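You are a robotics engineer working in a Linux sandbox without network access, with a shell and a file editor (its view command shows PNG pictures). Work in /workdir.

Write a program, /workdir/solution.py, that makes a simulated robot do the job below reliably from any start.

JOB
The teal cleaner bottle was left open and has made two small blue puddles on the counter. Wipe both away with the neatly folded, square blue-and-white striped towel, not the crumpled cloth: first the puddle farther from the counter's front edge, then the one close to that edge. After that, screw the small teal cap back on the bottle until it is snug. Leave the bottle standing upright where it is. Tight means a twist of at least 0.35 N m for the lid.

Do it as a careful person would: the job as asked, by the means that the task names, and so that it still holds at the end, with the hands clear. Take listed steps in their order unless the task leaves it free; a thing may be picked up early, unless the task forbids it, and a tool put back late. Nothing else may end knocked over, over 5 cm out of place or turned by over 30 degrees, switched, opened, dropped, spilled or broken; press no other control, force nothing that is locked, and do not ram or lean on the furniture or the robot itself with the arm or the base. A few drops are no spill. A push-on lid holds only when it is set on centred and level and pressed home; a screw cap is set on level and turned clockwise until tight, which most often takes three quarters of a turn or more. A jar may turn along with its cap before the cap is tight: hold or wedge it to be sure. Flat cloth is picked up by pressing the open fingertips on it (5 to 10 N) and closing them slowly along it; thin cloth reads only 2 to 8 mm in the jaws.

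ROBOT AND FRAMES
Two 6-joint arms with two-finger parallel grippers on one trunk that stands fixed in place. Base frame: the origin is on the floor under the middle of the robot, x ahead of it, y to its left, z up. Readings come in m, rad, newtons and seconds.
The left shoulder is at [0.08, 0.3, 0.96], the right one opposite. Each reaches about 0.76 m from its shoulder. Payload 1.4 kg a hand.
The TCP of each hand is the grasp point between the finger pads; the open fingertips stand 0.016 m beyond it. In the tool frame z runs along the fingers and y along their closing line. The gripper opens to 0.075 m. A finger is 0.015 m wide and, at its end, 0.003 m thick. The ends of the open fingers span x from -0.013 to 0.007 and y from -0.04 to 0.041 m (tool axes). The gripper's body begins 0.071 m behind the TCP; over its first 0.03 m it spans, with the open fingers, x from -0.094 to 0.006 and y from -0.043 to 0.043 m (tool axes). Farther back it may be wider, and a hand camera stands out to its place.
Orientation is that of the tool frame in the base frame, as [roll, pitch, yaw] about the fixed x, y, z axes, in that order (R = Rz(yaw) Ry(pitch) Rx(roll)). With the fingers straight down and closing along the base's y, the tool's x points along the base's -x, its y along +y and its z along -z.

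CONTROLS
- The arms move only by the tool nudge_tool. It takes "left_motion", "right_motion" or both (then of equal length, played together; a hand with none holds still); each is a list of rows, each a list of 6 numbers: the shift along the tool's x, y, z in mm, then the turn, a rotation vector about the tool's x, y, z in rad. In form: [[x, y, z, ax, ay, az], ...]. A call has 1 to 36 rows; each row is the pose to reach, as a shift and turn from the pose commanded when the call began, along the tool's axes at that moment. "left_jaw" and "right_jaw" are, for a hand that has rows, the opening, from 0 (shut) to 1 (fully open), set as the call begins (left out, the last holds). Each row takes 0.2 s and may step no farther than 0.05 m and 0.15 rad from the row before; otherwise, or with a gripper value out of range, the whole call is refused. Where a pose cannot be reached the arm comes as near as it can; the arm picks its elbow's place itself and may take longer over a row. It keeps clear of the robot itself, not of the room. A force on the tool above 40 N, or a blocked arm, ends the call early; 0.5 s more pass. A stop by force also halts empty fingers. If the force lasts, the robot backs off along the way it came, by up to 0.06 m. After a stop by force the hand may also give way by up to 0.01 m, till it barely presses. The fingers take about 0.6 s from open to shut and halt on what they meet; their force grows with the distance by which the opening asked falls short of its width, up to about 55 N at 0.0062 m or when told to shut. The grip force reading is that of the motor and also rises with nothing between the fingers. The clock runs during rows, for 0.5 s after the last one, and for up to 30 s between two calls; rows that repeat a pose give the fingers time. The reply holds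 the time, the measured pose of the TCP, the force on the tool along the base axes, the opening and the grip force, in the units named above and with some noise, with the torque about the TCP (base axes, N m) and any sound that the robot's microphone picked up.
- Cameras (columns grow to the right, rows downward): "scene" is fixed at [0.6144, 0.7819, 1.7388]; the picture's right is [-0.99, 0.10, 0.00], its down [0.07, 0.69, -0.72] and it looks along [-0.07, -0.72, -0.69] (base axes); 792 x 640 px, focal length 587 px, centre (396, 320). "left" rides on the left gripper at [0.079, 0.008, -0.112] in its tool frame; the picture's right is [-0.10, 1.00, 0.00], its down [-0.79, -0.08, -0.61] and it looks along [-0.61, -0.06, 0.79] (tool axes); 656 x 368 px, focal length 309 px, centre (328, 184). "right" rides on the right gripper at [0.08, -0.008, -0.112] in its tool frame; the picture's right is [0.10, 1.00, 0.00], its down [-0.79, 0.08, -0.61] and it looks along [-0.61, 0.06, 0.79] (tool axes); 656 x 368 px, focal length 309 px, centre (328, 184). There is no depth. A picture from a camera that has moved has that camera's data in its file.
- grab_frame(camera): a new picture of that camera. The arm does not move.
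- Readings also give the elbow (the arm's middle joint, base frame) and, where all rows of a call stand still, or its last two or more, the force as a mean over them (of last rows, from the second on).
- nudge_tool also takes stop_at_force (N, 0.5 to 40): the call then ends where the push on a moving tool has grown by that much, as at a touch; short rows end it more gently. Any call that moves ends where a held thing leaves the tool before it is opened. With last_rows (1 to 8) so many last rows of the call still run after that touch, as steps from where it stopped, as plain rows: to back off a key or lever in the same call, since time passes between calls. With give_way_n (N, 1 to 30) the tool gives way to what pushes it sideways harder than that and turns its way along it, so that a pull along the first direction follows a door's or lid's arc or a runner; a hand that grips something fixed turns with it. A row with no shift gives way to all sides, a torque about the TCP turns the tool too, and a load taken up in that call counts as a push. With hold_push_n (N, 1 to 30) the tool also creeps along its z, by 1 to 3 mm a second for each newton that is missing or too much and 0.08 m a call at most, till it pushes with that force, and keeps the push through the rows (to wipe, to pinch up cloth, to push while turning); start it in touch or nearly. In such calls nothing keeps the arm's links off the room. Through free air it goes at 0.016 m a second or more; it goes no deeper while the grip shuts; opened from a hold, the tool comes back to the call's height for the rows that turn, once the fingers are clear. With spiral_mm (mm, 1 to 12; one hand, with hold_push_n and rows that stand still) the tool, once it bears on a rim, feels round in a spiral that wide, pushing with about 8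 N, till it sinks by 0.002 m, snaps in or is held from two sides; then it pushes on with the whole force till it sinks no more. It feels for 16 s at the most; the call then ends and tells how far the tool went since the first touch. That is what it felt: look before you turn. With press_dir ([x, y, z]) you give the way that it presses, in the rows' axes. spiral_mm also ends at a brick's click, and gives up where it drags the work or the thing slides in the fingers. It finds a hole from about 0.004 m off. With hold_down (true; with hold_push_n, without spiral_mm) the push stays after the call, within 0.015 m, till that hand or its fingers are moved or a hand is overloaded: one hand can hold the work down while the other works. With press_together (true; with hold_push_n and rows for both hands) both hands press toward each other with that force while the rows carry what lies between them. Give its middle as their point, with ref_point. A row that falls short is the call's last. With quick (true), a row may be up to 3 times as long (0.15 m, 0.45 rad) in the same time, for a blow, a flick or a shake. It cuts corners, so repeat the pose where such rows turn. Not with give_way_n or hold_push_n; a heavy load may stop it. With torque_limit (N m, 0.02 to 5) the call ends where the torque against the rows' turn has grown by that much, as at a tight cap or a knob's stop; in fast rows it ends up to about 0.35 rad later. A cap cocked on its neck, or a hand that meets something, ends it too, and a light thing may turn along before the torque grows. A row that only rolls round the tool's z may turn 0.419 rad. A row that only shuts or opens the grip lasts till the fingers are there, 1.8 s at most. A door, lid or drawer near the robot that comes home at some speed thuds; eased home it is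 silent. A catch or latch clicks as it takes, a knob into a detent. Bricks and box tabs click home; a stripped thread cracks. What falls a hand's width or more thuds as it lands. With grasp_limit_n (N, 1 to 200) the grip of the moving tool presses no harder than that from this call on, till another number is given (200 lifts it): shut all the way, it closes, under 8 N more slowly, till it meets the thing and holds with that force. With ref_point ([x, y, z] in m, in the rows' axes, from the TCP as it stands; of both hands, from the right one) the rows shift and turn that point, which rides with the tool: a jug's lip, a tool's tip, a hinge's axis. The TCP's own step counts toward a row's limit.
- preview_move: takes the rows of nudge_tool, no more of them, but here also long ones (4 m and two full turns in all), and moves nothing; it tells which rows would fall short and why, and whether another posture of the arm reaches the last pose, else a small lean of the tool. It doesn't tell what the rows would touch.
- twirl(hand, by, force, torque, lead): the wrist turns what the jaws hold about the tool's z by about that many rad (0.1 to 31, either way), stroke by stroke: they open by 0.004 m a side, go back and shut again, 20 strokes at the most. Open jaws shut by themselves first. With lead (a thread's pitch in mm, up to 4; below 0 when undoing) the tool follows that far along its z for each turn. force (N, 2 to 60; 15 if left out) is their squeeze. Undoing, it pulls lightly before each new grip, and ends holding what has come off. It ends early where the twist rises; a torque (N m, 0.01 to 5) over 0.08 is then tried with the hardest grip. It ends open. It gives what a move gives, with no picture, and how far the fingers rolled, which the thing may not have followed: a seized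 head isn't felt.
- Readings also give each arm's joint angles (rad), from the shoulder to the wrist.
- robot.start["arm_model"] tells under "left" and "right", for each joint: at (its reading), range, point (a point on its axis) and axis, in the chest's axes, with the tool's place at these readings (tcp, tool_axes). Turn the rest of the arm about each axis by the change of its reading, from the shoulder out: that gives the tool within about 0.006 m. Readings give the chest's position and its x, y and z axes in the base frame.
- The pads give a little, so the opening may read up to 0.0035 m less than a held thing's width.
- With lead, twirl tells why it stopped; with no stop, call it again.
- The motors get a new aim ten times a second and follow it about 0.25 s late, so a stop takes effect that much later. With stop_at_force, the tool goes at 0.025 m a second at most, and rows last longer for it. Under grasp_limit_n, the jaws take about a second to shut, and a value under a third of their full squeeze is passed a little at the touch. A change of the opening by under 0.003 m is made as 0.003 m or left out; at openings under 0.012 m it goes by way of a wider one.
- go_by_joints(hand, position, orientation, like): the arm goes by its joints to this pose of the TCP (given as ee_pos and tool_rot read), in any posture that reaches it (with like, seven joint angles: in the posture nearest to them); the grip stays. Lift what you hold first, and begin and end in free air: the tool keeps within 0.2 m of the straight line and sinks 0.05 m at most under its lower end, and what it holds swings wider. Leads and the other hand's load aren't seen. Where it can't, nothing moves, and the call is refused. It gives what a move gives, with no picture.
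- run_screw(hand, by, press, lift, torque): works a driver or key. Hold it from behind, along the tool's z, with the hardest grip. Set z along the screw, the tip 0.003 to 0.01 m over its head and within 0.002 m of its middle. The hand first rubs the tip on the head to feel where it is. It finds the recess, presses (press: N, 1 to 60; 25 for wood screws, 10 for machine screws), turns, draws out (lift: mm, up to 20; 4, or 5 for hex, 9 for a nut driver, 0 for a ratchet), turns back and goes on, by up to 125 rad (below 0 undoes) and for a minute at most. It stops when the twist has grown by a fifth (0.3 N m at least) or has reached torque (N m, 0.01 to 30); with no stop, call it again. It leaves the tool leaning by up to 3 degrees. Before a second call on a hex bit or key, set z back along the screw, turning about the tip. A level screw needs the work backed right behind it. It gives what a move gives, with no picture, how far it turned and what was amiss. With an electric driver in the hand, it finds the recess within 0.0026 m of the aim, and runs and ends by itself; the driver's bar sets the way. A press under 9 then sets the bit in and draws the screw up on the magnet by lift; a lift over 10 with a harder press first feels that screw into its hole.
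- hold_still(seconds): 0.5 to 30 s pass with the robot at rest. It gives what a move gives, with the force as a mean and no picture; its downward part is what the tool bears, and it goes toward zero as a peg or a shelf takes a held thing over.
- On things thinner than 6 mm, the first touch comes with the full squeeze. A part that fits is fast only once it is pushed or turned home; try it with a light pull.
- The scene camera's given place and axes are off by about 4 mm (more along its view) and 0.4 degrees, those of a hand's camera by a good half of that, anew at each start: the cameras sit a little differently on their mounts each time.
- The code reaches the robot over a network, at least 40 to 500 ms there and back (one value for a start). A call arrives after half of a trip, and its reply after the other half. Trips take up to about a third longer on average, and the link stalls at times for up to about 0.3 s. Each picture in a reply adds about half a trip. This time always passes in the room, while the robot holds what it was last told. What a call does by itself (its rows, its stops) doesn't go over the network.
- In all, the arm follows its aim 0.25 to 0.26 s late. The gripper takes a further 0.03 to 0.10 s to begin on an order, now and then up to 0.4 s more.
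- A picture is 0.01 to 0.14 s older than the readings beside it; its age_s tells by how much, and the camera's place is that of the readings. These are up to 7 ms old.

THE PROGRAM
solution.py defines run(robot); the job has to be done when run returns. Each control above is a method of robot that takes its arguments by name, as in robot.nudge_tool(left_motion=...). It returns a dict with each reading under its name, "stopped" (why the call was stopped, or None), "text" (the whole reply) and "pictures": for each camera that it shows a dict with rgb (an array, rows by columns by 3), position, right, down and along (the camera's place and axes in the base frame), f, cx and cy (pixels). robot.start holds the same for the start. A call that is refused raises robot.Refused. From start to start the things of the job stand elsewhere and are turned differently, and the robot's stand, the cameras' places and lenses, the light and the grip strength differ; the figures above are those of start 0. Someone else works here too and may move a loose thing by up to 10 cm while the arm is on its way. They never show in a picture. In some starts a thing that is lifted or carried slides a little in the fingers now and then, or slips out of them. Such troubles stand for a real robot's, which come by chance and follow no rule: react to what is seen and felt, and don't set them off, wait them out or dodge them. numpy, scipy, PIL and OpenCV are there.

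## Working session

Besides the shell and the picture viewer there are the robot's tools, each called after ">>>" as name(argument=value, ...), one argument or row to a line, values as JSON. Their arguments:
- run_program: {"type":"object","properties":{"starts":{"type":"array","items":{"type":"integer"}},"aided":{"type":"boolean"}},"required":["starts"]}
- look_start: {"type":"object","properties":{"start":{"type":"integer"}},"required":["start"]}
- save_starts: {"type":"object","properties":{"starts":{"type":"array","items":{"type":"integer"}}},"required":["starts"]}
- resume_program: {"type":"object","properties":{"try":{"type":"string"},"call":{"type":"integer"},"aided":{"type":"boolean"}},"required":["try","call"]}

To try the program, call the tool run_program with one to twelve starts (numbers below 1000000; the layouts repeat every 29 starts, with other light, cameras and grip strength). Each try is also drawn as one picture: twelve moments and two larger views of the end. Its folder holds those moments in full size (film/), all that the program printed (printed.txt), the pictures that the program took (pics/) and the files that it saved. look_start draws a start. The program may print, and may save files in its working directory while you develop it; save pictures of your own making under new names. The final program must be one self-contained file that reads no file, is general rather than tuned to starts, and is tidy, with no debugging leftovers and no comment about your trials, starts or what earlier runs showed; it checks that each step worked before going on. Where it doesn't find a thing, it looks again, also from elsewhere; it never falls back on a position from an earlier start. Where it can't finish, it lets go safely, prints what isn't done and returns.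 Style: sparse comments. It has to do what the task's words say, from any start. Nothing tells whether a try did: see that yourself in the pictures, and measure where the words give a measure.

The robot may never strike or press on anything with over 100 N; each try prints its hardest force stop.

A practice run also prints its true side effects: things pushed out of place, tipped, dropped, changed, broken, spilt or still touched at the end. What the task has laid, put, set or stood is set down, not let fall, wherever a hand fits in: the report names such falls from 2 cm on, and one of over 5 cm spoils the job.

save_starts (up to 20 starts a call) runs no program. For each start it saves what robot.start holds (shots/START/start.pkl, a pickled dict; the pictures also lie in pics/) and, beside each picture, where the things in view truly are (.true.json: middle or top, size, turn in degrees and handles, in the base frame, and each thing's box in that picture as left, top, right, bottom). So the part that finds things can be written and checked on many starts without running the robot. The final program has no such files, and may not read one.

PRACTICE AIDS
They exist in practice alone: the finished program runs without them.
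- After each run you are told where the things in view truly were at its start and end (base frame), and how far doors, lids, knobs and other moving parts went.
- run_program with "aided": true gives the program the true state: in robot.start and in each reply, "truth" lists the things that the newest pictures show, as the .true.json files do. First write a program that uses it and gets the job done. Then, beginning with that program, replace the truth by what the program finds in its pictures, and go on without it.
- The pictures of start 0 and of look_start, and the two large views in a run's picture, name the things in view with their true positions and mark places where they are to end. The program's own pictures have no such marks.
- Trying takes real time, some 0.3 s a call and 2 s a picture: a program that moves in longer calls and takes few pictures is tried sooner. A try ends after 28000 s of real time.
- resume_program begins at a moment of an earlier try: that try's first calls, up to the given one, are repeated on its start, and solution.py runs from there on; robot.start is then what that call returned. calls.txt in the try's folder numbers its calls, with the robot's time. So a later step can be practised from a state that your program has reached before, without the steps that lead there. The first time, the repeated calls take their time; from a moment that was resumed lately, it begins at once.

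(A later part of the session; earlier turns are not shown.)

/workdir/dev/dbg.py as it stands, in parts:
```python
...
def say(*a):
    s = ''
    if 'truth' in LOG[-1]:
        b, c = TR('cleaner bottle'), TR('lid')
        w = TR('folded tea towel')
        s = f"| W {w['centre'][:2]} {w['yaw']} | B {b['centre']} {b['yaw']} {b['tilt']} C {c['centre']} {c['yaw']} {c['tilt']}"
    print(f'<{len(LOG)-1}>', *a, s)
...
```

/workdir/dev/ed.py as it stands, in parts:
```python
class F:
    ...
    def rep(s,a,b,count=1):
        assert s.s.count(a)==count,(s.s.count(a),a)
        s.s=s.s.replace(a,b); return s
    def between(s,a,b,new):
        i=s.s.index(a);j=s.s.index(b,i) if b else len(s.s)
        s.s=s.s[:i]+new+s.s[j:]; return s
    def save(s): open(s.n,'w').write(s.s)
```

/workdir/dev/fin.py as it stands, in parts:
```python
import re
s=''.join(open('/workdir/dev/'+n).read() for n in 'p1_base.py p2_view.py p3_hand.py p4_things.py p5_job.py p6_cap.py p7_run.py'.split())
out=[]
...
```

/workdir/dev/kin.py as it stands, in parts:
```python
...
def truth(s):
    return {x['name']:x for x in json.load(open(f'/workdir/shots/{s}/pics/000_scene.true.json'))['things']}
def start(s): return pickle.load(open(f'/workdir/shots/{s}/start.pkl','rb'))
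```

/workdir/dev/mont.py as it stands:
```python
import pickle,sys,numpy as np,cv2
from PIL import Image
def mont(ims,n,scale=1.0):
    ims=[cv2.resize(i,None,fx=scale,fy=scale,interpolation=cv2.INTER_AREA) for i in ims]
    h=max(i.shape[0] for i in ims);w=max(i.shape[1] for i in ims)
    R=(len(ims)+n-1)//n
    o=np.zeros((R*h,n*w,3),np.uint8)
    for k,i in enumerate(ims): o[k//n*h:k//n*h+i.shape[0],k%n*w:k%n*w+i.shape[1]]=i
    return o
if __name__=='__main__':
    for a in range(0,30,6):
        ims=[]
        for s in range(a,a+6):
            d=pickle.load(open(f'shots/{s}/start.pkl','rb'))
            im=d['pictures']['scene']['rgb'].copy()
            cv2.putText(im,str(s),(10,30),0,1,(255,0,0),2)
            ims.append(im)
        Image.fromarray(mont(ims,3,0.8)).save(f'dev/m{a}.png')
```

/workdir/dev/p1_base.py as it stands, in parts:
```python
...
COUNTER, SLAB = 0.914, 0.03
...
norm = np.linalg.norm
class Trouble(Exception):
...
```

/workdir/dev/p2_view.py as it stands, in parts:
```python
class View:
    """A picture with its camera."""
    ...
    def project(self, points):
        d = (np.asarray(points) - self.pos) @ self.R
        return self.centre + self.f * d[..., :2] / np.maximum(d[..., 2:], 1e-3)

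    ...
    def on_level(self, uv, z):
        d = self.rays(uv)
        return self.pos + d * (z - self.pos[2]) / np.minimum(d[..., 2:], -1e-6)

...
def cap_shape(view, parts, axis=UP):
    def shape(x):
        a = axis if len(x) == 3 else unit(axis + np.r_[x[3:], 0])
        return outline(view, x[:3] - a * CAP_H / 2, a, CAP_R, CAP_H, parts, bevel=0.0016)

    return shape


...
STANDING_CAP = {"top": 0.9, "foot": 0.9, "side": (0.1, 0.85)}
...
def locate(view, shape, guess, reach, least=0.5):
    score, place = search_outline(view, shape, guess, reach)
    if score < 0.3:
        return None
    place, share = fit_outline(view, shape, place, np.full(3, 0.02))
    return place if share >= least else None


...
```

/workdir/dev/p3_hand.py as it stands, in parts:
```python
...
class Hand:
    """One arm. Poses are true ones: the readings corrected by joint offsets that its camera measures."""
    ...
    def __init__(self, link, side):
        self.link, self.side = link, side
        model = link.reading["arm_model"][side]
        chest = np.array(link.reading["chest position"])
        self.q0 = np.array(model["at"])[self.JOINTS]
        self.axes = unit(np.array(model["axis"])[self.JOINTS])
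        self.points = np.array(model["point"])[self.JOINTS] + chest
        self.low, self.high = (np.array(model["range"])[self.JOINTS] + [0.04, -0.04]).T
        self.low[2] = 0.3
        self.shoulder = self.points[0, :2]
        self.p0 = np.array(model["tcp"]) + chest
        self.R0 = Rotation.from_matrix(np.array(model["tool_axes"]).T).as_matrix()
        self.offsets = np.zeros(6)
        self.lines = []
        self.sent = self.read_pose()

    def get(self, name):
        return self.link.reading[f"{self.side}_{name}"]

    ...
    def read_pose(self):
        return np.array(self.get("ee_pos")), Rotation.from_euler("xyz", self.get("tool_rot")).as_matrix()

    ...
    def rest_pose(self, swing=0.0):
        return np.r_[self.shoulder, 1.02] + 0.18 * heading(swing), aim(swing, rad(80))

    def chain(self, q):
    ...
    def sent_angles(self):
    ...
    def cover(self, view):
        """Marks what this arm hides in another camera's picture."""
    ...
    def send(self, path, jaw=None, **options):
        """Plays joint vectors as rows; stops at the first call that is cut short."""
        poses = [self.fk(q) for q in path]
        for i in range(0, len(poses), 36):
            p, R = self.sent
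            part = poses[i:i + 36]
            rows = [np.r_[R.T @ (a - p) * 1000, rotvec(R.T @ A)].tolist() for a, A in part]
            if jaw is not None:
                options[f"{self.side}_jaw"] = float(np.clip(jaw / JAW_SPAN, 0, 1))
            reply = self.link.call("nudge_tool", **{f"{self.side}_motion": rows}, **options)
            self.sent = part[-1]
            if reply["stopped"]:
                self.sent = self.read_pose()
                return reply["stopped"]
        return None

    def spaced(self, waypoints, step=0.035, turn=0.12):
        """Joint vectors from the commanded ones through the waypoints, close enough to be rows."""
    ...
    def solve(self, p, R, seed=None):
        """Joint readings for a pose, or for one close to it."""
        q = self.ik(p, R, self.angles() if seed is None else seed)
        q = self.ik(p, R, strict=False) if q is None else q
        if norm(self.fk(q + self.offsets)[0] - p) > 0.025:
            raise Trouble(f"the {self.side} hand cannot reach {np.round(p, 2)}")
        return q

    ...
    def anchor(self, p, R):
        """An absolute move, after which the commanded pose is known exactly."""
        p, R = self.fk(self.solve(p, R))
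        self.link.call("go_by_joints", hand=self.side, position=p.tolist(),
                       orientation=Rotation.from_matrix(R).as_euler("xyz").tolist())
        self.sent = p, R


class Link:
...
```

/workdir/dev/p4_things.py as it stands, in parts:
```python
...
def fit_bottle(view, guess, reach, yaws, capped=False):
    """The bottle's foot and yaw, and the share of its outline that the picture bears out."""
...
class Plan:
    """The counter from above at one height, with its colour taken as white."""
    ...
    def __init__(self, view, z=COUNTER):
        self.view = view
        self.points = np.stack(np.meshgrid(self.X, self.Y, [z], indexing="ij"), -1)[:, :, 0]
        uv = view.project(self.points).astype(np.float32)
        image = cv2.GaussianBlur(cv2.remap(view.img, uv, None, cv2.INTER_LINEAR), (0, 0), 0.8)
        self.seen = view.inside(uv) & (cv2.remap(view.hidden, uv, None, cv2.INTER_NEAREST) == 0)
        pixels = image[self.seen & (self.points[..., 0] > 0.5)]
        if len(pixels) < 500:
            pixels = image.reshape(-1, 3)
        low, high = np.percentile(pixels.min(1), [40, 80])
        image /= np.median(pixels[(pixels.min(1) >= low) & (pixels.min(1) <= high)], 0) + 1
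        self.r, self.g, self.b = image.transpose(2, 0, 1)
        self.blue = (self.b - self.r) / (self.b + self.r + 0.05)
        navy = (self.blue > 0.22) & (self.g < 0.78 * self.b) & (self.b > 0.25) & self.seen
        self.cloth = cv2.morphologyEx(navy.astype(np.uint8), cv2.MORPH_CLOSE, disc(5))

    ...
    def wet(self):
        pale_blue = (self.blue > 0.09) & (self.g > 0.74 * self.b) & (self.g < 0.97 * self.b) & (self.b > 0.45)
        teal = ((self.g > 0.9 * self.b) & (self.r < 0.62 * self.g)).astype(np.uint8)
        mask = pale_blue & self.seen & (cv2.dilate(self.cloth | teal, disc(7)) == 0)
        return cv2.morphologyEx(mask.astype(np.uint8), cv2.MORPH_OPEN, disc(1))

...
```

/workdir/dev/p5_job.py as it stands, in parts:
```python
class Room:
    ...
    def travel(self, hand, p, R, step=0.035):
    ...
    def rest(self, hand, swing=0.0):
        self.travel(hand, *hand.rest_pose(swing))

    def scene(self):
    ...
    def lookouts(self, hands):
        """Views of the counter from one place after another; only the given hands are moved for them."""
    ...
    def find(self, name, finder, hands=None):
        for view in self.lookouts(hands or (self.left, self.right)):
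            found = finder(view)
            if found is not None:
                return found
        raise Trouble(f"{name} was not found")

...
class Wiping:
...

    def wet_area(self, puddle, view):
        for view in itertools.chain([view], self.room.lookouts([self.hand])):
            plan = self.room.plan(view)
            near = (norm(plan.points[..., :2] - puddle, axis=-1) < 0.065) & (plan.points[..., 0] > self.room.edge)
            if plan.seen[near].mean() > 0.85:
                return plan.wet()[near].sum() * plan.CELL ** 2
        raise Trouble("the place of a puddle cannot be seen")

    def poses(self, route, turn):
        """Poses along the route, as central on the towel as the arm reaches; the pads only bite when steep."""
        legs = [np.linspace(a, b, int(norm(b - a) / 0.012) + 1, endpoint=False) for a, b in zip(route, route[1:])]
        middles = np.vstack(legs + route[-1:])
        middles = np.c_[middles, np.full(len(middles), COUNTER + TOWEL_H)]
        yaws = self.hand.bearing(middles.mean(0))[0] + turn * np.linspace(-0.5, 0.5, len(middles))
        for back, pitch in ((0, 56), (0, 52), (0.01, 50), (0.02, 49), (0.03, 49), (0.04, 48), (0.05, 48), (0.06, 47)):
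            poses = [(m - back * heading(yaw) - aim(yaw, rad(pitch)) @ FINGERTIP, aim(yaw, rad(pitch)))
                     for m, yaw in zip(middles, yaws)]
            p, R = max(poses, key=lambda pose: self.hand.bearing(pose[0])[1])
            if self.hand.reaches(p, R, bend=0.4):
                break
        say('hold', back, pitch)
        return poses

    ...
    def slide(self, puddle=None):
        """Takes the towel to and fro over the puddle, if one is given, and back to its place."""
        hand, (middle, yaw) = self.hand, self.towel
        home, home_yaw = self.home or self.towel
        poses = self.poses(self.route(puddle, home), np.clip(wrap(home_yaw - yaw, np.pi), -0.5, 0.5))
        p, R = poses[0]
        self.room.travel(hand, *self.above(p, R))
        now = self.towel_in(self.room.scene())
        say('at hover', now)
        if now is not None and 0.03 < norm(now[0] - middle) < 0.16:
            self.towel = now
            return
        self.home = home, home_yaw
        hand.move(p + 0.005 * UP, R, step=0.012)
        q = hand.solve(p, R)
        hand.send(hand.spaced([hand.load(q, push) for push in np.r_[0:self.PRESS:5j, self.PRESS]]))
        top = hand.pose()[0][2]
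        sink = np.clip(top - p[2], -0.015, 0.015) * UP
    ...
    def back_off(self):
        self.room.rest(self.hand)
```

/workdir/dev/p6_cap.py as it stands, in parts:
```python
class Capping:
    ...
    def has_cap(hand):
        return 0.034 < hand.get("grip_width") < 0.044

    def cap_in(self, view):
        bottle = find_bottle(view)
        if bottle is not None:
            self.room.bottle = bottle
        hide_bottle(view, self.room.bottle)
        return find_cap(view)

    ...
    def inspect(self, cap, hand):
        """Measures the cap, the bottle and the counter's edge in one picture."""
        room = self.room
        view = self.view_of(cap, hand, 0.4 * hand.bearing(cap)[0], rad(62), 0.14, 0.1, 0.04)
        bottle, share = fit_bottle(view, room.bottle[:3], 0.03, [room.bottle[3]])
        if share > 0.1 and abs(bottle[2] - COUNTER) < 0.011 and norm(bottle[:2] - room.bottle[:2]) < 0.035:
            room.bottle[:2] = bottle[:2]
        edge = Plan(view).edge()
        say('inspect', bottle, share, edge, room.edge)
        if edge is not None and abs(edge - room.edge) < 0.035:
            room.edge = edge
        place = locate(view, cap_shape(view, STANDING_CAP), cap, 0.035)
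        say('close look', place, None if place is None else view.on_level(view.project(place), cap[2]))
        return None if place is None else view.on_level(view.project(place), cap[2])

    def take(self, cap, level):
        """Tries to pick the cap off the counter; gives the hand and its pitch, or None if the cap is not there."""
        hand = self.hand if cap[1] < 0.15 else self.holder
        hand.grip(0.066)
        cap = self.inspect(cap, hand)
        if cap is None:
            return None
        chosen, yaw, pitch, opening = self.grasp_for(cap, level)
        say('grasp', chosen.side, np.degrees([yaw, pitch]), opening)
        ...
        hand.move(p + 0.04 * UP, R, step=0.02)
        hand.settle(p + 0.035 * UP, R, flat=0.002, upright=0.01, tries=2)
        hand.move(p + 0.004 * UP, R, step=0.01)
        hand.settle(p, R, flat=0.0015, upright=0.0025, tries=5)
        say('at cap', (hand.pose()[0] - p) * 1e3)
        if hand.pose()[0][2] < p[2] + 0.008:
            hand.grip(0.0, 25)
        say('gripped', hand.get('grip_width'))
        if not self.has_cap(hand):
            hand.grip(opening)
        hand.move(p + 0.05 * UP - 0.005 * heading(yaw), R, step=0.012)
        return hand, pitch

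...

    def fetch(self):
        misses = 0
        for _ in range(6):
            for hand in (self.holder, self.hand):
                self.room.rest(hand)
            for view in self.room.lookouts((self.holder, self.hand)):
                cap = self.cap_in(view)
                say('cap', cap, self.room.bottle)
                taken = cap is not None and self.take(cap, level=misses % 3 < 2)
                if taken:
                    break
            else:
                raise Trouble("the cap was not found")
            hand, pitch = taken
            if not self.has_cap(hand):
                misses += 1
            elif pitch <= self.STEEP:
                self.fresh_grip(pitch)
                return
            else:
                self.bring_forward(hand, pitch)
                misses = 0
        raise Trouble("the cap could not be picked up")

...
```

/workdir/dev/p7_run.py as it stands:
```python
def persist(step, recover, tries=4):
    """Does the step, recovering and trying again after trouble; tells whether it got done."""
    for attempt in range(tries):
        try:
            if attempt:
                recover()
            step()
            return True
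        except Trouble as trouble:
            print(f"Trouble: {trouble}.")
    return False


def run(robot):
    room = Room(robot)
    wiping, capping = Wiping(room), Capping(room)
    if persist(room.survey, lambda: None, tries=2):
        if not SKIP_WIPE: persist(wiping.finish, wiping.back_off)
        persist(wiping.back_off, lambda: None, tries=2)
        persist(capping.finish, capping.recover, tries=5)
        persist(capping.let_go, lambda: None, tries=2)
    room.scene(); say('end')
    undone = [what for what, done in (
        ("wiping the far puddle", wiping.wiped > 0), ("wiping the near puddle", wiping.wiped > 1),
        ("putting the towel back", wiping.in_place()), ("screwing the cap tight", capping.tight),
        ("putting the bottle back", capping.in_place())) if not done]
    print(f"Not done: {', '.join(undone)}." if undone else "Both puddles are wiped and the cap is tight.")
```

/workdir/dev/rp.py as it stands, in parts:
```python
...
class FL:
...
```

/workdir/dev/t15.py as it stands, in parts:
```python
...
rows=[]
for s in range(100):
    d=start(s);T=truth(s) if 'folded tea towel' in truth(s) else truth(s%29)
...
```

```bash
cd /workdir/dev; sed -n 290,560p p6_cap.py
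```

```text
        path, q = [], None
        for step in np.linspace(self.yaw, yaw, int(abs(yaw - self.yaw) / 0.09) + 2):
            q = self.hand.solve(*self.pose(self.top, step), q)
            path.append(self.hand.load(q, push))
        self.yaw = yaw
        if self.hand.send(self.hand.spaced(path)):
            raise Trouble("the hand was stopped while it turned the cap")

    def relax(self):
        self.yaw = yaw_of(self.hand.pose()[1] @ self.slant.T)
        self.twist(self.yaw)

    def release(self):
        if self.has_cap(self.hand):
            self.relax()
        self.hand.grip(0.068)
        self.fresh_grip(self.FLAT)

    def regrip(self, yaw):
        if self.has_cap(self.hand):
            self.release()
        self.twist(yaw)
        view = self.hand.look()
        top = locate(view, cap_shape(view, SCREWED_CAP), self.top, 0.015, least=0.2)
        say('regrip', top, self.top)
        if top is not None and abs(top[2] - self.top[2]) < 0.008:
            self.top = top
        self.settle(self.top, yaw, flat=0.0015, upright=0.002, tries=5)
        self.hand.grip(0.0, 45)
        if not self.has_cap(self.hand):
            raise Trouble("the fingers missed the cap on the bottle")

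    def approach(self):
        """Looks at the bottle's top from afar and takes hold of the cap; tells whether it was there."""
        top = self.room.bottle[:3] + (NECK_TOP + SEATED) * UP
        self.yaw, self.dip = self.hand.bearing(top)[0], 0.0
        self.hand.grip(0.068)
        self.fresh_grip(self.FLAT)
        for back, reach in ((0.12, 0.04), (0.06, 0.02)):
            self.room.travel(self.hand, *self.pose(top - back * heading(self.yaw), self.yaw), step=0.025)
            view = self.hand.look(level=True)
            rise = teal_rise(view, top)
            say('rise', rise * 1e3)
            if rise < 0.009 and not self.tight:
                self.on = False
                return False
            top[2] = COUNTER + NECK_TOP + np.clip(rise - CAP_H / 2, SEATED, PERCHED)
            top = locate(view, cap_shape(view, SCREWED_CAP), top, reach, least=0.3)
            if top is None:
                raise Trouble("the cap was not seen on the bottle")
        self.top, self.room.bottle[:2] = top, top[:2]
        self.on = self.tight or top[2] < COUNTER + NECK_TOP + (SEATED + PERCHED) / 2
        self.hand.move(*self.pose(top, self.yaw), step=0.015)
        self.regrip(self.yaw)
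        if not self.on:
            self.lift_off(top - PERCHED * UP)
        elif self.home is None:
            self.home = self.room.bottle.copy()
        return True

    def hold_pose(self, foot, yaw, back=0.02, up=0.0, pitch=STEEP):
        return np.r_[foot[:2], COUNTER + 0.1 + up] - back * heading(yaw), aim(yaw, pitch)

    def hold_headings(self, foot, bend=0.75):
        yaws = self.holder.bearing(foot)[0] + rad(np.arange(-24, 9, 4))
        return [yaw for yaw in yaws if self.holder.reaches(*self.hold_pose(foot, yaw), bend=bend)]

    def holdable(self):
        """Whether the bottle's narrow side faces the left hand, within its reach."""
        bottle = self.room.bottle
        return any(abs(wrap(bottle[3] - yaw, np.pi)) < rad(5) for yaw in self.hold_headings(bottle))

    def way_into_reach(self):
        """The least shift and turn of the bottle after which the left hand can hold it with ease."""
        bottle = self.room.bottle
        for shift in np.arange(0, 0.35, 0.01):
            foot = bottle[:3] - shift * heading(self.holder.bearing(bottle)[0])
            foot[0] = max(foot[0], min(bottle[0], self.room.edge + 0.08))
            yaws = self.hold_headings(foot, bend=0.95)
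            if len(yaws) > 3:
                off = wrap((yaws[0] + yaws[-1]) / 2 - bottle[3], np.pi)
                return foot - bottle[:3], off - np.clip(off, -rad(4), rad(4))
        raise Trouble("the left hand cannot get at the bottle")

    def carry(self, top, turn):
        """Lifts the bottle just clear of the counter by its cap and sets it down with its top there, turned."""
        hand, start, yaw = self.hand, self.top, self.yaw
        q = hand.solve(*self.pose(start + 0.008 * UP, yaw))
        before, floor = hand.look(), self.centre()[2]
        for lift in np.arange(1.5, 6.5, 0.6):
            hand.send(hand.spaced([hand.load(q, -lift)] * 3))
            if self.centre()[2] > floor + 0.006:
                break
        followed = hand.look().teal.sum() / before.teal.sum()
        say('lifted', lift, (self.centre()[2] - floor) * 1e3, followed)
        if followed < 0.95 and not self.tight:
            self.engaged = 0.0
            self.twist(yaw, push=2.0)
            raise Trouble("the thread had not caught yet")
        n = int(max(norm(top - start) / 0.02, abs(turn) / 0.18)) + 1
        for k in range(n):
            path = []
            for share in (k + np.arange(1, 4) / 3) / n:
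                q = hand.solve(*self.pose(start + (top - start) * share + 0.008 * UP, yaw + turn * share), q)
                path.append(hand.load(q, -lift))
            self.top, self.yaw = start + (top - start) * share, yaw + turn * share
            self.room.bottle = self.room.bottle + np.r_[(top - start)[:2], 0, turn] / n
            if hand.send(hand.spaced(path)) or not self.has_cap(hand):
                raise Trouble("the bottle slipped while it was moved")
            lift += 50 * (floor + 0.009 - self.centre()[2])
            hand.look(); say('  carry', (self.centre()[2] - floor) * 1e3, lift)
        q = hand.solve(*self.pose(top, self.yaw), q)
        hand.send(hand.spaced([hand.load(q, push) for push in np.linspace(-lift, 1.5, 12)], step=0.01))

    def move_bottle(self, shift, turn):
        """Turns the bottle by its cap; it is lifted only if it has to be shifted too."""
        top = self.top + shift
        for _ in range(4):
            (low, high), (end_low, end_high) = self.sweep(self.top), self.sweep(top)
            part = np.clip(turn, end_low - high, end_high - low)
            first, last = max(low, end_low - part), min(high, end_high - part)
            if not first - 0.05 < self.yaw < last + 0.05:
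                self.regrip((first + last) / 2)
            if shift.any() and (norm(top - self.top) > 0.012 or not self.tight):
                self.carry(top, part)
            else:
                self.twist(self.yaw + part)
                self.room.bottle[3] += part
            turn -= part
            if abs(turn) < rad(4):
                break
        self.room.bottle = self.bottle_pose()

    def run_down(self):
        """Turns the cap one-handed. The bottle turns along by degrees, until the left hand can take it."""
        for _ in range(14):
            if self.holdable():
                return
            yaws, bottle_yaw = self.hold_headings(self.room.bottle), self.room.bottle[3]
            if len(yaws) < 3 and self.engaged > rad(95):
                say('into reach', self.way_into_reach())
                self.move_bottle(*self.way_into_reach())
                continue
            low, high = self.sweep(self.top)
            if self.yaw < low + 0.2:
                self.regrip(high)
            stroke = min(self.yaw - low, np.pi if len(yaws) < 3 else (bottle_yaw - yaws[0]) % np.pi)
            self.twist(self.yaw - stroke, push=3.5)
            self.twist(self.yaw)
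            self.room.bottle = self.bottle_pose(-stroke / 2, 0.9)
            dragged = bottle_yaw - self.room.bottle[3]
            self.engaged += (stroke - dragged) * (1.0 if dragged > rad(8) else 0.4)
            say('engaged', np.degrees([stroke, self.engaged]), (self.centre() - self.top) * 1e3)
        raise Trouble("the bottle would not come round for the left hand")

    def hold(self):
        holder, bottle = self.holder, self.room.bottle
        radial = holder.bearing(bottle)[0]
        yaw = radial + np.clip(wrap(bottle[3] - radial, np.pi), rad(-27), rad(11))
        holder.grip(JAW_SPAN)
        seen = False
        for back, up, pitch in ((0.22, 0.06, 25), (0.16, 0.03, 14)):
            self.room.travel(holder, *self.hold_pose(bottle, yaw, back, up, rad(pitch)))
            fit, share = fit_bottle(holder.look(level=True), bottle[:3], 0.035, [bottle[3]], capped=True)
            say('left sees', fit, share)
            if share > 0.3:
                bottle, seen = np.r_[fit[:3], bottle[3]], True
        if not seen:
            raise Trouble("the left hand does not see the bottle")
        p, R = self.hold_pose(bottle, yaw, 0.085)
        holder.move(p, R, step=0.02)
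        holder.settle(p, R, flat=0.0015, upright=0.006, tries=4)
        self.holding = True
        holder.shift(0.067 * heading(yaw), rows=8)
        width = holder.grip(0.0, 25)
        say('left grip', width, (holder.pose()[0] - self.hold_pose(bottle, yaw)[0]) * 1e3)
        if not 0.052 < width < 0.066:
            raise Trouble("the left hand did not get hold of the bottle")
        return yaw

    def unhold(self):
        if self.holding:
            self.holder.grip(JAW_SPAN)
            yaw = yaw_of(self.holder.pose()[1])
            self.holder.shift(-0.11 * heading(yaw) + 0.015 * UP, rows=9)
            self.room.bottle[3] += wrap(yaw - self.room.bottle[3], np.pi)
            self.holding = False

    def tighten(self, held_from):
        for stroke in range(12):
            low, high = self.sweep(self.top)
            low = max(low, held_from + rad(42))
            if stroke:
                self.regrip(high)
            twists = np.zeros(2)
            while self.yaw > low + 0.03:
                self.twist(max(low, self.yaw - (0.15 if twists[0] < 0.28 else 0.05)), push=2.0)
                twists = np.array([self.hand.get("ft_torque")[2], -self.holder.get("ft_torque")[2]])
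                self.hand.look(); say('  twist', round(np.degrees(self.yaw)), twists, round(np.degrees(yaw_of(self.hand.pose()[1]) - self.yaw), 1))
                if twists[0] > 0.7 and twists[1] > 0.45 or twists[0] > 0.95:
                    self.tight = True
                    self.relax()
                    return
        raise Trouble("the cap did not get tight")

    def screw(self):
        self.run_down()
        high = self.sweep(self.top)[1]
        if self.yaw < high - 0.1:
            self.regrip(high)
        self.tighten(self.hold())
        self.unhold()
        self.room.rest(self.holder)
        self.room.bottle = self.bottle_pose()

    def way_home(self):
        way = self.home - self.room.bottle
        return np.r_[way[:2], 0], wrap(way[3], 2 * np.pi)

    def in_place(self, distance=0.04, angle=rad(20)):
        return self.home is None or norm(self.way_home()[0]) < distance and abs(self.way_home()[1]) < angle

    def put_back(self):
        for _ in range(4):
            say('back', self.way_home()[0] * 1e3, np.degrees(self.way_home()[1]))
            if self.in_place(0.015, rad(10)):
                break
            if not self.has_cap(self.hand):
                self.approach()
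            shift, turn = self.way_home()
            self.move_bottle(shift * (norm(shift) > 0.013), turn)
        self.recover()
        if not self.in_place():
            raise Trouble("the bottle is not back in its place")

    def finish(self):
        """Goes on from wherever the cap is now."""
        if not self.tight:
            if not self.has_cap(self.hand) and not (self.spot and self.approach()):
                self.fetch()
            if not self.on:
                self.seat()
            self.screw()
        self.put_back()

    def back_off(self):
        self.unhold()
        neck = self.room.bottle[:3] + NECK_TOP * UP
        carrying = self.has_cap(self.hand) and not self.on
        if norm(self.centre() - neck) < 0.08:
            self.lift_off(neck) if carrying else self.release()
            self.hand.shift(-0.09 * heading(yaw_of(self.hand.pose()[1])), rows=7)
        self.room.rest(self.holder)
        if not carrying:
            self.room.rest(self.hand)

    def recover(self):
        self.back_off()
        self.room.bottle = self.bottle_pose(0.0, 1.5)

    def let_go(self):
        self.back_off()
        for hand in (self.hand, self.holder):
            if self.has_cap(hand):
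                self.lay_down(hand, *self.spot)
                self.room.rest(hand)
```

```bash
cd /workdir; grep -h -i "reach\|short" runs/02[0-3]_start*/say.txt | grep TEXT | sort | uniq -c | head -30; cat dev/ed.py dev/pr.sh; cat dev/rp.py
```

```text
      1   <100> TEXT left hand out of reach, approached as far as the arm can: row 3 (row 3: the arm can't take that pose from this posture; short by 0.007 m and 0.0 rad)
      1   <59> TEXT right hand out of reach, approached as far as the arm can: row 10 (row 10: the arm would meet the other arm; short by 0.02 m and 0.052 rad)
      1   <62> TEXT right hand out of reach, approached as far as the arm can: row 2 (row 2: the arm would meet the other arm; short by 0.017 m and 0.105 rad)
      1   <64> TEXT right hand out of reach, approached as far as the arm can: row 2 (row 2: the arm would meet the other arm; short by 0.004 m and 0.035 rad)
      1   <65> TEXT right hand out of reach, approached as far as the arm can: row 1 (row 1: the arm would meet the other arm; short by 0.025 m and 0.052 rad)
      1   <90> TEXT left hand out of reach, approached as far as the arm can: row 1 (row 1: the arm can't take that pose from this posture; short by 0.0 m and 0.052 rad)
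      1   <97> TEXT left hand out of reach, approached as far as the arm can: row 16 (row 16: the arm can't take that pose from this posture; short by 0.004 m and 0.0 rad)
class F:
    def __init__(s,n): s.n=n; s.s=open(n).read()
    def rep(s,a,b,count=1):
        assert s.s.count(a)==count,(s.s.count(a),a)
        s.s=s.s.replace(a,b); return s
    def between(s,a,b,new):
        i=s.s.index(a);j=s.s.index(b,i) if b else len(s.s)
        s.s=s.s[:i]+new+s.s[j:]; return s
    def save(s): open(s.n,'w').write(s.s)
#!/bin/bash
# pr.sh runglob [grep -E keep] [grep -v] [width]
for d in /workdir/runs/$1; do f=$d/say.txt; [ -f $f ] || f=$d/printed.txt; echo "== $d"; sed -E 's/\| W [^|]*//; s/ +/ /g; s/np.float64//g; s/array//g; s/([0-9]\.[0-9]{3})[0-9]+/\1/g; s/, /,/g' $f | grep -E "${2:-.}" | grep -vE "${3:-^$}" | cut -c1-${4:-170}; done
# replay helper: views with corrected camera from a log
import pickle,sys,glob,time
from PIL import Image
exec(open('/workdir/dev/p1_base.py').read()+open('/workdir/dev/p2_view.py').read()+open('/workdir/dev/p3_hand.py').read()+open('/workdir/dev/p4_things.py').read())
from mont import mont
np.set_printoptions(precision=4,suppress=True,linewidth=200)
def load(r):
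    L=pickle.load(open(glob.glob(f'/workdir/runs/{r}' if r.endswith('/') else f'/workdir/runs/{r}*')[0]+'/log.pkl','rb'))
    for o in L:
        for p in o.get('pictures',{}).values():
            if 'png' in p: p['rgb']=cv2.imdecode(p.pop('png'),1)
    return L
class FL:
    def __init__(s,r): s.reading=r
def views(L,side,offsets=None,model=None):
    link=FL(model or L[0]);h=Hand(link,side)
    if offsets is not None: h.offsets=rad(np.array(offsets,float))
    for i,o in enumerate(L):
        if side+'_ee_pos' in o: link.reading=o
        if side in o.get('pictures',{}): yield i,h,h.look(o['pictures'][side])
def draw(v,uvs,S=4,W=80):
    c=np.vstack(uvs).mean(0).astype(int);im=np.pad(v.rgb,((W*2,W*2),(W*2,W*2),(0,0)))[c[1]+W:c[1]+3*W,c[0]+W:c[0]+3*W]
    im=cv2.resize((255*(im/255)**0.7).astype(np.uint8),None,fx=S,fy=S,interpolation=cv2.INTER_CUBIC)
    for uv in uvs:
        for p in uv: cv2.circle(im,tuple(np.round((p-c+W+0.5)*S-0.5).astype(int).tolist()),1,(255,0,0),-1)
    return im
```

```bash
cd /workdir; grep -h "TEXT\|STOP" runs/02[0-3]_start*/say.txt | sed 's/<[0-9]*>//; s/[0-9.-]\+/N/g' | sort | uniq -c | sort -rn | head -30; grep -n -B6 -A12 "out of reach" runs/023_start31/say.txt | cut -c1-220 | head -80
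```

```text
      4    TEXT right hand out of reach, approached as far as the arm can: row N (row N: the arm would meet the other arm; short by N m and N rad)
      4    STOP stopped in row N (right hand): the held thing left the tool; the commanded pose is now the measured one
      3    TEXT left hand out of reach, approached as far as the arm can: row N (row N: the arm can't take that pose from this posture; short by N m and N rad)
      2    STOP stopped in row N (right hand): the arm was blocked; the commanded pose is now the measured one
      1    TEXT heard: thud, thud
      1    TEXT heard: thud
      1    STOP stopped in row N (left hand): the force on the tool passed its limit at N N (the readings are from after the stop); the commanded pose is now the measured one
      1    STOP stopped in row N (left hand): the arm was blocked; the commanded pose is now the measured one
18-<70> inspect None 0.0 0.4577920117546705 0.45174212489380283 | W [0.683, 0.292] -97.0 | B [0.543, -0.16, 1.038] -169.0 0 C [0.55, -0.08, 0.926] -90.0 0
19-<70> close look [ 0.5521 -0.0816  0.9274] [ 0.5543 -0.0816  0.926 ] | W [0.683, 0.292] -97.0 | B [0.543, -0.16, 1.038] -169.0 0 C [0.55, -0.08, 0.926] -90.0 0
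20-<70> grasp left [-70.  39.] 0.053 | W [0.683, 0.292] -97.0 | B [0.543, -0.16, 1.038] -169.0 0 C [0.55, -0.08, 0.926] -90.0 0
21-<74> close look [ 0.5478 -0.0871  0.931 ] | W [0.683, 0.292] -97.0 | B [0.543, -0.16, 1.038] -169.0 0 C [0.55, -0.08, 0.926] -90.0 0
22-<82> at cap [ 0.8418 -0.5589  6.4166] | W [0.683, 0.292] -97.0 | B [0.543, -0.16, 1.038] -169.0 0 C [0.55, -0.08, 0.926] -90.0 0
23-<83> gripped 0.0379 | W [0.683, 0.292] -97.0 | B [0.543, -0.16, 1.038] -169.0 0 C [0.549, -0.081, 0.926] -90.0 0
24:  <90> TEXT left hand out of reach, approached as far as the arm can: row 1 (row 1: the arm can't take that pose from this posture; short by 0.0 m and 0.052 rad)
25-<94> cap [0.5182 0.0262 0.926 ] [ 0.5329 -0.1475  0.9016  0.194 ] | W [0.683, 0.292] -97.0 | B [0.543, -0.16, 1.038] -169.0 0 C [0.524, 0.019, 0.926] -52.0 0
26-<97> inspect [ 0.5322 -0.1581  0.9251  0.1959] 0.25 0.4589443997896049 0.4577920117546705 | W [0.683, 0.292] -97.0 | B [0.543, -0.16, 1.038] -169.0 0 C [0.524, 0.019, 0.926] -52.0 0
27-<97> close look [0.5268 0.0203 0.9275] [0.5293 0.021  0.926 ] | W [0.683, 0.292] -97.0 | B [0.543, -0.16, 1.038] -169.0 0 C [0.524, 0.019, 0.926] -52.0 0
28-<97> grasp right [ 0. 11.] 0.066 | W [0.683, 0.292] -97.0 | B [0.543, -0.16, 1.038] -169.0 0 C [0.524, 0.019, 0.926] -52.0 0
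29-<100> close look [0.5218 0.0153 0.9309] | W [0.683, 0.292] -97.0 | B [0.543, -0.16, 1.038] -169.0 0 C [0.524, 0.019, 0.926] -52.0 0
30-<108> at cap [0.8501 0.7215 3.2086] | W [0.683, 0.292] -97.0 | B [0.543, -0.16, 1.038] -169.0 0 C [0.524, 0.019, 0.926] -52.0 0
31-<109> gripped 0.0379 | W [0.683, 0.292] -97.0 | B [0.543, -0.16, 1.038] -169.0 0 C [0.523, 0.021, 0.926] -52.0 0
32-<112> bottle [ 0.5333 -0.1479  0.9024  0.1802] 10.32701021730958 0.9052631578947369 | W [0.683, 0.292] -97.0 | B [0.543, -0.16, 1.038] -169.0 0 C [0.432, -0.173, 1.169] -34.0 2
33-<113> sight [ 0.5421 -0.1659  1.154 ] held [-3.8522  0.8369 -6.0072] [ 0.  10.8  0.1] [ 0.9 -0.3] 0.93 [-115.8786  -13.2124   20.2508] | W [0.683, 0.292] -97.0 | B [0.543, -0.16, 1.038] -169.0 0 C [0.432, -0.173, 1.16
34-<115> dip [ 7.    41.679] | W [0.683, 0.292] -97.0 | B [0.543, -0.16, 1.038] -169.0 0 C [0.545, -0.162, 1.197] -34.0 2
35-<119> sight [ 0.5368 -0.1644  1.1506] held [-4.2963  1.458  -5.2976] [ 0.  11.5  0.2] [3.3 5.6] 0.86 [ 8.0682  1.6769 40.4168] | W [0.683, 0.292] -97.0 | B [0.543, -0.16, 1.038] -169.0 0 C [0.552, -0.158, 1.187] 7.0 8
36-<122> sight [ 0.5364 -0.1637  1.1514] held [-4.2638  1.0847 -5.5755] [ 0.  11.4  0.2] [3.7 5.7] 0.91 [ 4.0326  1.594  35.5995] | W [0.683, 0.292] -97.0 | B [0.543, -0.16, 1.038] -169.0 0 C [0.548, -0.159, 1.182] 7.0 8
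```

```bash
cd /workdir/dev; cat > /tmp/e.py <<'EOF'
from ed import F
(F('p3_hand.py')
.rep('''        self.sent = self.read_pose()

    def get(''','''        self.sent = self.read_pose()
        self.adrift = False  # after a row has fallen short, the commanded pose is only roughly known

    def get(''')
.rep('''            self.sent = part[-1]
            if reply["stopped"]:
                self.sent = self.read_pose()
                return reply["stopped"]
        return None
''','''            self.sent = part[-1]
            self.adrift |= "out of reach" in reply["text"]
            if reply["stopped"] or "would meet" in reply["text"]:
                self.sent = self.read_pose()
                return True
        return False
''')
.rep('''"""Plays joint vectors as rows; stops at the first call that is cut short."""''','''"""Plays joint vectors as rows; tells whether they were cut short."""''')
.rep('''        self.sent = p, R

''','''        self.sent, self.adrift = (p, R), False

''').save())
(F('p4_things.py')
.rep('''        image /= np.median(''','''        burnt = image[..., 0] > 232
        image /= np.median(''')
.rep('''        self.blue = (self.b - self.r)''','''        self.glare = burnt & (self.r > 1.05)  # a lamp's reflection can pass for blue
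        self.blue = (self.b - self.r)''')
.rep('''mask = pale_blue & self.seen & (cv2''','''mask = pale_blue & self.seen & ~self.glare & (cv2''').save())
(F('p5_job.py')
.rep('''        self.travel(hand, *hand.rest_pose(swing))
''','''        p, R = hand.rest_pose(swing)
        if norm(hand.sent_angles() - hand.solve(p, R)) > 0.03:
            self.travel(hand, p, R)
        if hand.adrift:
            hand.anchor(p, R)

    def rest_both(self):
        self.rest(self.left)
        self.rest(self.right)
''')
.rep('''        for view in self.lookouts(hands or (self.left, self.right)):
            found = finder(view)
            if found is not None:
                return found
''','''        for moved, view in enumerate(self.lookouts(hands or (self.left, self.right))):
            found = finder(view)
            if found is not None:
                if moved:
                    self.rest_both()
                return found
''')
.between('    def wet_area(','    def poses(','''    def wet_area(self, puddle, view):
        area, seen = 0.0, False
        for view in itertools.chain([view], self.room.lookouts([self.hand])):
            plan = self.room.plan(view)
            near = (norm(plan.points[..., :2] - puddle, axis=-1) < 0.065) & (plan.points[..., 0] > self.room.edge)
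            area = max(area, plan.wet()[near].sum() * plan.CELL ** 2)
            seen = seen | (plan.seen & ~plan.glare)[near]
            if seen.mean() > 0.85:
                return area
        raise Trouble("the place of a puddle cannot be seen")

''')
.rep('0.03 < norm(now[0] - middle) < 0.16','0.035 < norm(now[0] - middle) < 0.16')
.rep('''    def back_off(self):
        self.room.rest(self.hand)
''','''    def back_off(self):
        self.room.rest_both()
''').save())
(F('p6_cap.py')
.between('    def fetch(self):','            if not self.has_cap(hand):\n                misses','''    def seek(self, level):
        self.room.rest_both()
        for view in self.room.lookouts((self.holder, self.hand)):
            cap = self.cap_in(view)
            say('cap', cap, self.room.bottle)
            if cap is not None:
                self.room.rest_both()
                taken = self.take(cap, level)
                if taken:
                    return taken
                self.room.rest_both()
        raise Trouble("the cap was not found")

    def fetch(self):
        misses = 0
        for _ in range(6):
            hand, pitch = self.seek(level=misses % 3 < 2)
''')
.between('''        bottle, share = fit_bottle(view, room.bottle[:3], 0.03''','''    def take(''','''        bottle, share = fit_bottle(view, room.bottle[:3], 0.03, [room.bottle[3]])
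        edge = Plan(view).edge()
        say('inspect', bottle, share, edge, room.edge)
        if edge is not None and abs(edge - room.edge) < 0.035:
            room.edge = edge
        place = locate(view, cap_shape(view, STANDING_CAP), cap, 0.035)
        if place is None:
            return None
        place = view.on_level(view.project(place), cap[2])
        say('close look', place, place - cap)
        if share > 0.1 and abs(bottle[2] - COUNTER) < 0.011 and norm(bottle[:2] - room.bottle[:2]) < 0.035:
            room.bottle[:2] = bottle[:2]
        elif norm(place - cap) < 0.025:
            room.bottle[:2] += (place - cap)[:2]  # the earlier view erred alike for both
        return place

''').save())
EOF
python3 /tmp/e.py && ./mk.sh p4_things.py p5_job.py p6_cap.py p7_run.py noskip.py dbg.py; grep -n "stopped" p5_job.py p6_cap.py; sed -n 1,18p ../runs/023_start31/say.txt | cut -c1-200; time python3 t15.py
```

```text
p5_job.py:44:                    raise Trouble(f"the {hand.side} arm was stopped on its way")
p5_job.py:195:            stopped = hand.send(hand.spaced(path, step=0.016))
p5_job.py:196:            if stopped or hand.pose()[0][2] < top - 0.009:
p6_cap.py:296:            raise Trouble("the hand was stopped while it turned the cap")
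<15> puddles [array([0.656 , 0.1365]), array([0.536 , 0.2231])] | W [0.68, 0.3] -90.0 | B [0.543, -0.16, 1.038] -169.0 0 C [0.55, -0.08, 0.926] -90.0 0
<19> towel (array([0.678, 0.294]), np.float64(-0.05235987755983018)) [ 0.2092  0.015   0.015   0.5873  0.9967 -0.7281] | W [0.68, 0.3] -90.0 | B [0.543, -0.16, 1.038] -169.0 0 C [0.55, -0.08, 0.926] -
<19> hold 0.01 50 | W [0.68, 0.3] -90.0 | B [0.543, -0.16, 1.038] -169.0 0 C [0.55, -0.08, 0.926] -90.0 0
<21> at hover (array([0.674, 0.308]), np.float64(0.0)) | W [0.68, 0.3] -90.0 | B [0.543, -0.16, 1.038] -169.0 0 C [0.55, -0.08, 0.926] -90.0 0
<23> pressed [-1.9943  1.0908  0.0849] [-0.045   0.2171  0.0964] | W [0.68, 0.3] -90.0 | B [0.543, -0.16, 1.038] -169.0 0 C [0.55, -0.08, 0.926] -90.0 0
<36> towel (array([0.682, 0.27 ]), np.float64(-0.05235987755983018)) [ 0.2092  0.015   0.015   0.5873  0.9967 -0.7281] | W [0.685, 0.278] -91.0 | B [0.543, -0.16, 1.038] -169.0 0 C [0.55, -0.08, 0.926
<36> wet 0.0 | W [0.685, 0.278] -91.0 | B [0.543, -0.16, 1.038] -169.0 0 C [0.55, -0.08, 0.926] -90.0 0
<36> hold 0.01 50 | W [0.685, 0.278] -91.0 | B [0.543, -0.16, 1.038] -169.0 0 C [0.55, -0.08, 0.926] -90.0 0
<38> at hover (array([0.68 , 0.284]), np.float64(-0.05235987755983018)) | W [0.685, 0.278] -91.0 | B [0.543, -0.16, 1.038] -169.0 0 C [0.55, -0.08, 0.926] -90.0 0
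<40> pressed [ 1.4875 -0.2798  0.7745] [-0.3101 -0.5707  0.1791] | W [0.685, 0.278] -91.0 | B [0.543, -0.16, 1.038] -169.0 0 C [0.55, -0.08, 0.926] -90.0 0
<53> towel (array([0.676, 0.27 ]), np.float64(-0.20943951023931984)) [ 0.2092  0.015   0.015   0.5873  0.9967 -0.7281] | W [0.681, 0.279] -102.0 | B [0.543, -0.16, 1.038] -169.0 0 C [0.55, -0.08, 0.92
<53> wet 0.0 | W [0.681, 0.279] -102.0 | B [0.543, -0.16, 1.038] -169.0 0 C [0.55, -0.08, 0.926] -90.0 0
<53> hold 0.01 50 | W [0.681, 0.279] -102.0 | B [0.543, -0.16, 1.038] -169.0 0 C [0.55, -0.08, 0.926] -90.0 0
<55> at hover (array([0.676, 0.286]), np.float64(-0.20943951023931984)) | W [0.681, 0.279] -102.0 | B [0.543, -0.16, 1.038] -169.0 0 C [0.55, -0.08, 0.926] -90.0 0
<57> pressed [-0.1491 -0.4773  0.0468] [-0.1709  0.1564  0.1846] | W [0.681, 0.278] -102.0 | B [0.543, -0.16, 1.038] -169.0 0 C [0.55, -0.08, 0.926] -90.0 0
<63> towel (array([0.68 , 0.286]), np.float64(-0.10471975511965947)) [ 0.2092  0.015   0.015   0.5873  0.9967 -0.7281] | W [0.683, 0.292] -97.0 | B [0.543, -0.16, 1.038] -169.0 0 C [0.55, -0.08, 0.926
<67> cap [ 0.5531 -0.0654  0.926 ] [ 0.5328 -0.1473  0.9014  3.3316] | W [0.683, 0.292] -97.0 | B [0.543, -0.16, 1.038] -169.0 0 C [0.55, -0.08, 0.926] -90.0 0
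<70> inspect None 0.0 0.4577920117546705 0.45174212489380283 | W [0.683, 0.292] -97.0 | B [0.543, -0.16, 1.038] -169.0 0 C [0.55, -0.08, 0.926] -90.0 0
12 [0, 1] vis [1.0, 1.0] stray 23 edge -16 bottle [-8.  8. -2.] towel [-10.  20.] cap [-13.  17.] sat 984
38 [1, 0, '[0.52 0.35]', '[ 0.57 -0.26]'] vis [1.0, 1.0] stray 292 edge 8 bottle [ 4.  7. -1.] towel [ 8. -8.] cap [7. 5.] sat 1129
62 [1, 0, '[0.4  0.36]'] vis [1.0, 1.0] stray 0 edge 1 bottle [ 5.  1. -1.] towel [  8. -10.] cap [4. 0.] sat 384
84 [1, 0] vis [1.0, 1.0] stray 0 edge -1 bottle [-11.   5.  -4.] towel [ -2. -26.] cap [-2. -9.] sat 71
87 [1] vis [1.0, 1.0] stray 0 edge 8 bottle [ 3. 13. -2.] towel [8. 2.] cap [7. 9.] sat 1453
89 [1, 0] vis [1.0, 1.0] stray 65 edge 1 bottle [-1.  5. -0.] towel [ 2. -2.] cap [0. 6.] sat 172
[[0.55  0.73  0.88  0.17 ]
 [0.59  0.779 0.92  0.179]
 [0.66  0.85  1.    0.2  ]
 [0.822 1.021 1.193 0.22 ]
 [1.06  1.31  1.56  0.23 ]]Traceback (most recent call last):
  File "/tmp/e.py", line 1, in <module>
    from ed import F
ModuleNotFoundError: No module named 'ed'

real	2m49.171s
user	2m47.711s
sys	0m1.770s
```

```bash
cd /workdir/dev; PYTHONPATH=. python3 /tmp/e.py && ./mk.sh p4_things.py p5_job.py p6_cap.py p7_run.py noskip.py dbg.py; sed -i 's/^for s in range(100):/for s in (map(int,sys.argv[1:]) if sys.argv[1:] else range(100)):/' t15.py; python3 t15.py 12 38 62 84 87 89; nproc
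```

```text
12 [0, 1] vis [1.0, 1.0] stray 23 edge -16 bottle [-8.  8. -2.] towel [-10.  20.] cap [-13.  17.] sat 984
84 [1, 0] vis [1.0, 1.0] stray 0 edge -1 bottle [-11.   5.  -4.] towel [ -2. -26.] cap [-2. -9.] sat 71
87 [1] vis [1.0, 1.0] stray 0 edge 8 bottle [ 3. 13. -2.] towel [8. 2.] cap [7. 9.] sat 1453
[[0.62  0.81  0.95  0.17 ]
 [0.622 0.81  0.954 0.172]
 [0.68  0.87  1.06  0.19 ]
 [1.002 1.244 1.478 0.22 ]
 [1.05  1.3   1.55  0.22 ]]
2
```

```bash
cd /workdir/dev; cat > t16.py <<'EOF'
from rp import *
from kin import truth,start
import sys
ims=[]
for s in map(int,sys.argv[1:]):
    d=start(s);T=truth(s) if 'folded tea towel' in truth(s) else truth(s%29)
    w=np.array(T['folded tea towel']['centre'][:2]);edge=w[0]-0.223
    link=FL(d);v=View(d['pictures']['scene'])
    for side in('left','right'): Hand(link,side).cover(v)
    P=Plan(v)
    uv=v.project(P.points).astype(np.float32)
    im=cv2.remap(v.rgb,uv,None,cv2.INTER_LINEAR)
    o=im.copy();o[P.glare]=(255,255,0);o[P.wet()>0]=(255,0,0)
    c=np.hstack([im,o][0:1]+[o]) if 0 else np.vstack([im[::-1,::-1][60:300,60:450],o[::-1,::-1][60:300,60:450]])
    ims.append(c)
Image.fromarray(np.hstack(ims)).save('v.png')
EOF
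python3 t16.py 12 87 38 89
```

```text
(no output)
```

View /workdir/dev/v.png

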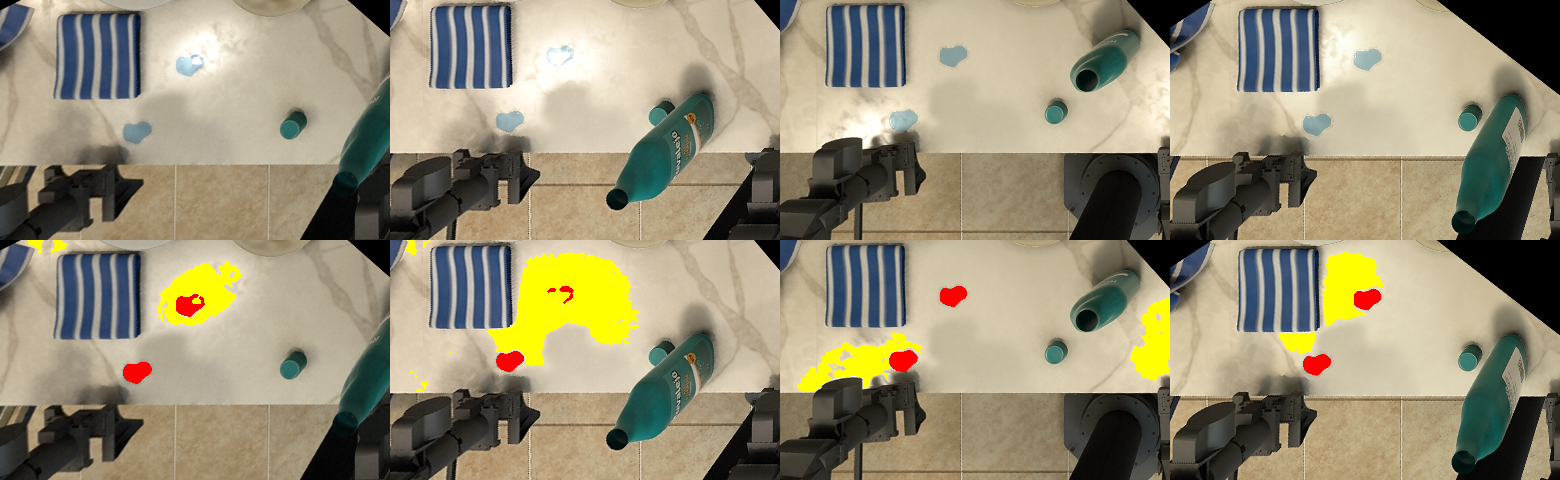

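```bash
cd /workdir/dev; cat > /tmp/e.py <<'EOF'
from ed import F
(F('p4_things.py')
.rep('''        burnt = image[..., 0] > 232
''','''        bright, burnt = image[..., 0] > 232, image.min(2) > 240
''')
.rep('''        self.glare = burnt & (self.r > 1.05)  # a lamp's reflection can pass for blue
        self.blue = (self.b - self.r) / (self.b + self.r + 0.05)
''','''        self.blue = (self.b - self.r) / (self.b + self.r + 0.05)
        self.glare = bright & (self.r > 1.05) & (burnt | (self.blue > 0.06))  # a lamp's reflection can pass for blue
''').save())
EOF
PYTHONPATH=. python3 /tmp/e.py && ./mk.sh p4_things.py p5_job.py p6_cap.py p7_run.py noskip.py dbg.py; python3 t15.py 12 38 62 87 89; python3 t16.py 12 87 38 89
```

```text
12 [0, 1] vis [1.0, 1.0] stray 23 edge -16 bottle [-8.  8. -2.] towel [-10.  20.] cap [-13.  17.] sat 984
87 [1] vis [1.0, 1.0] stray 0 edge 8 bottle [ 3. 13. -2.] towel [8. 2.] cap [7. 9.] sat 1453
[[0.62   0.81   0.95   0.17  ]
 [0.6216 0.81   0.9532 0.1716]
 [0.67   0.87   1.06   0.19  ]
 [1.0116 1.252  1.4876 0.22  ]
 [1.05   1.3    1.55   0.22  ]]
```

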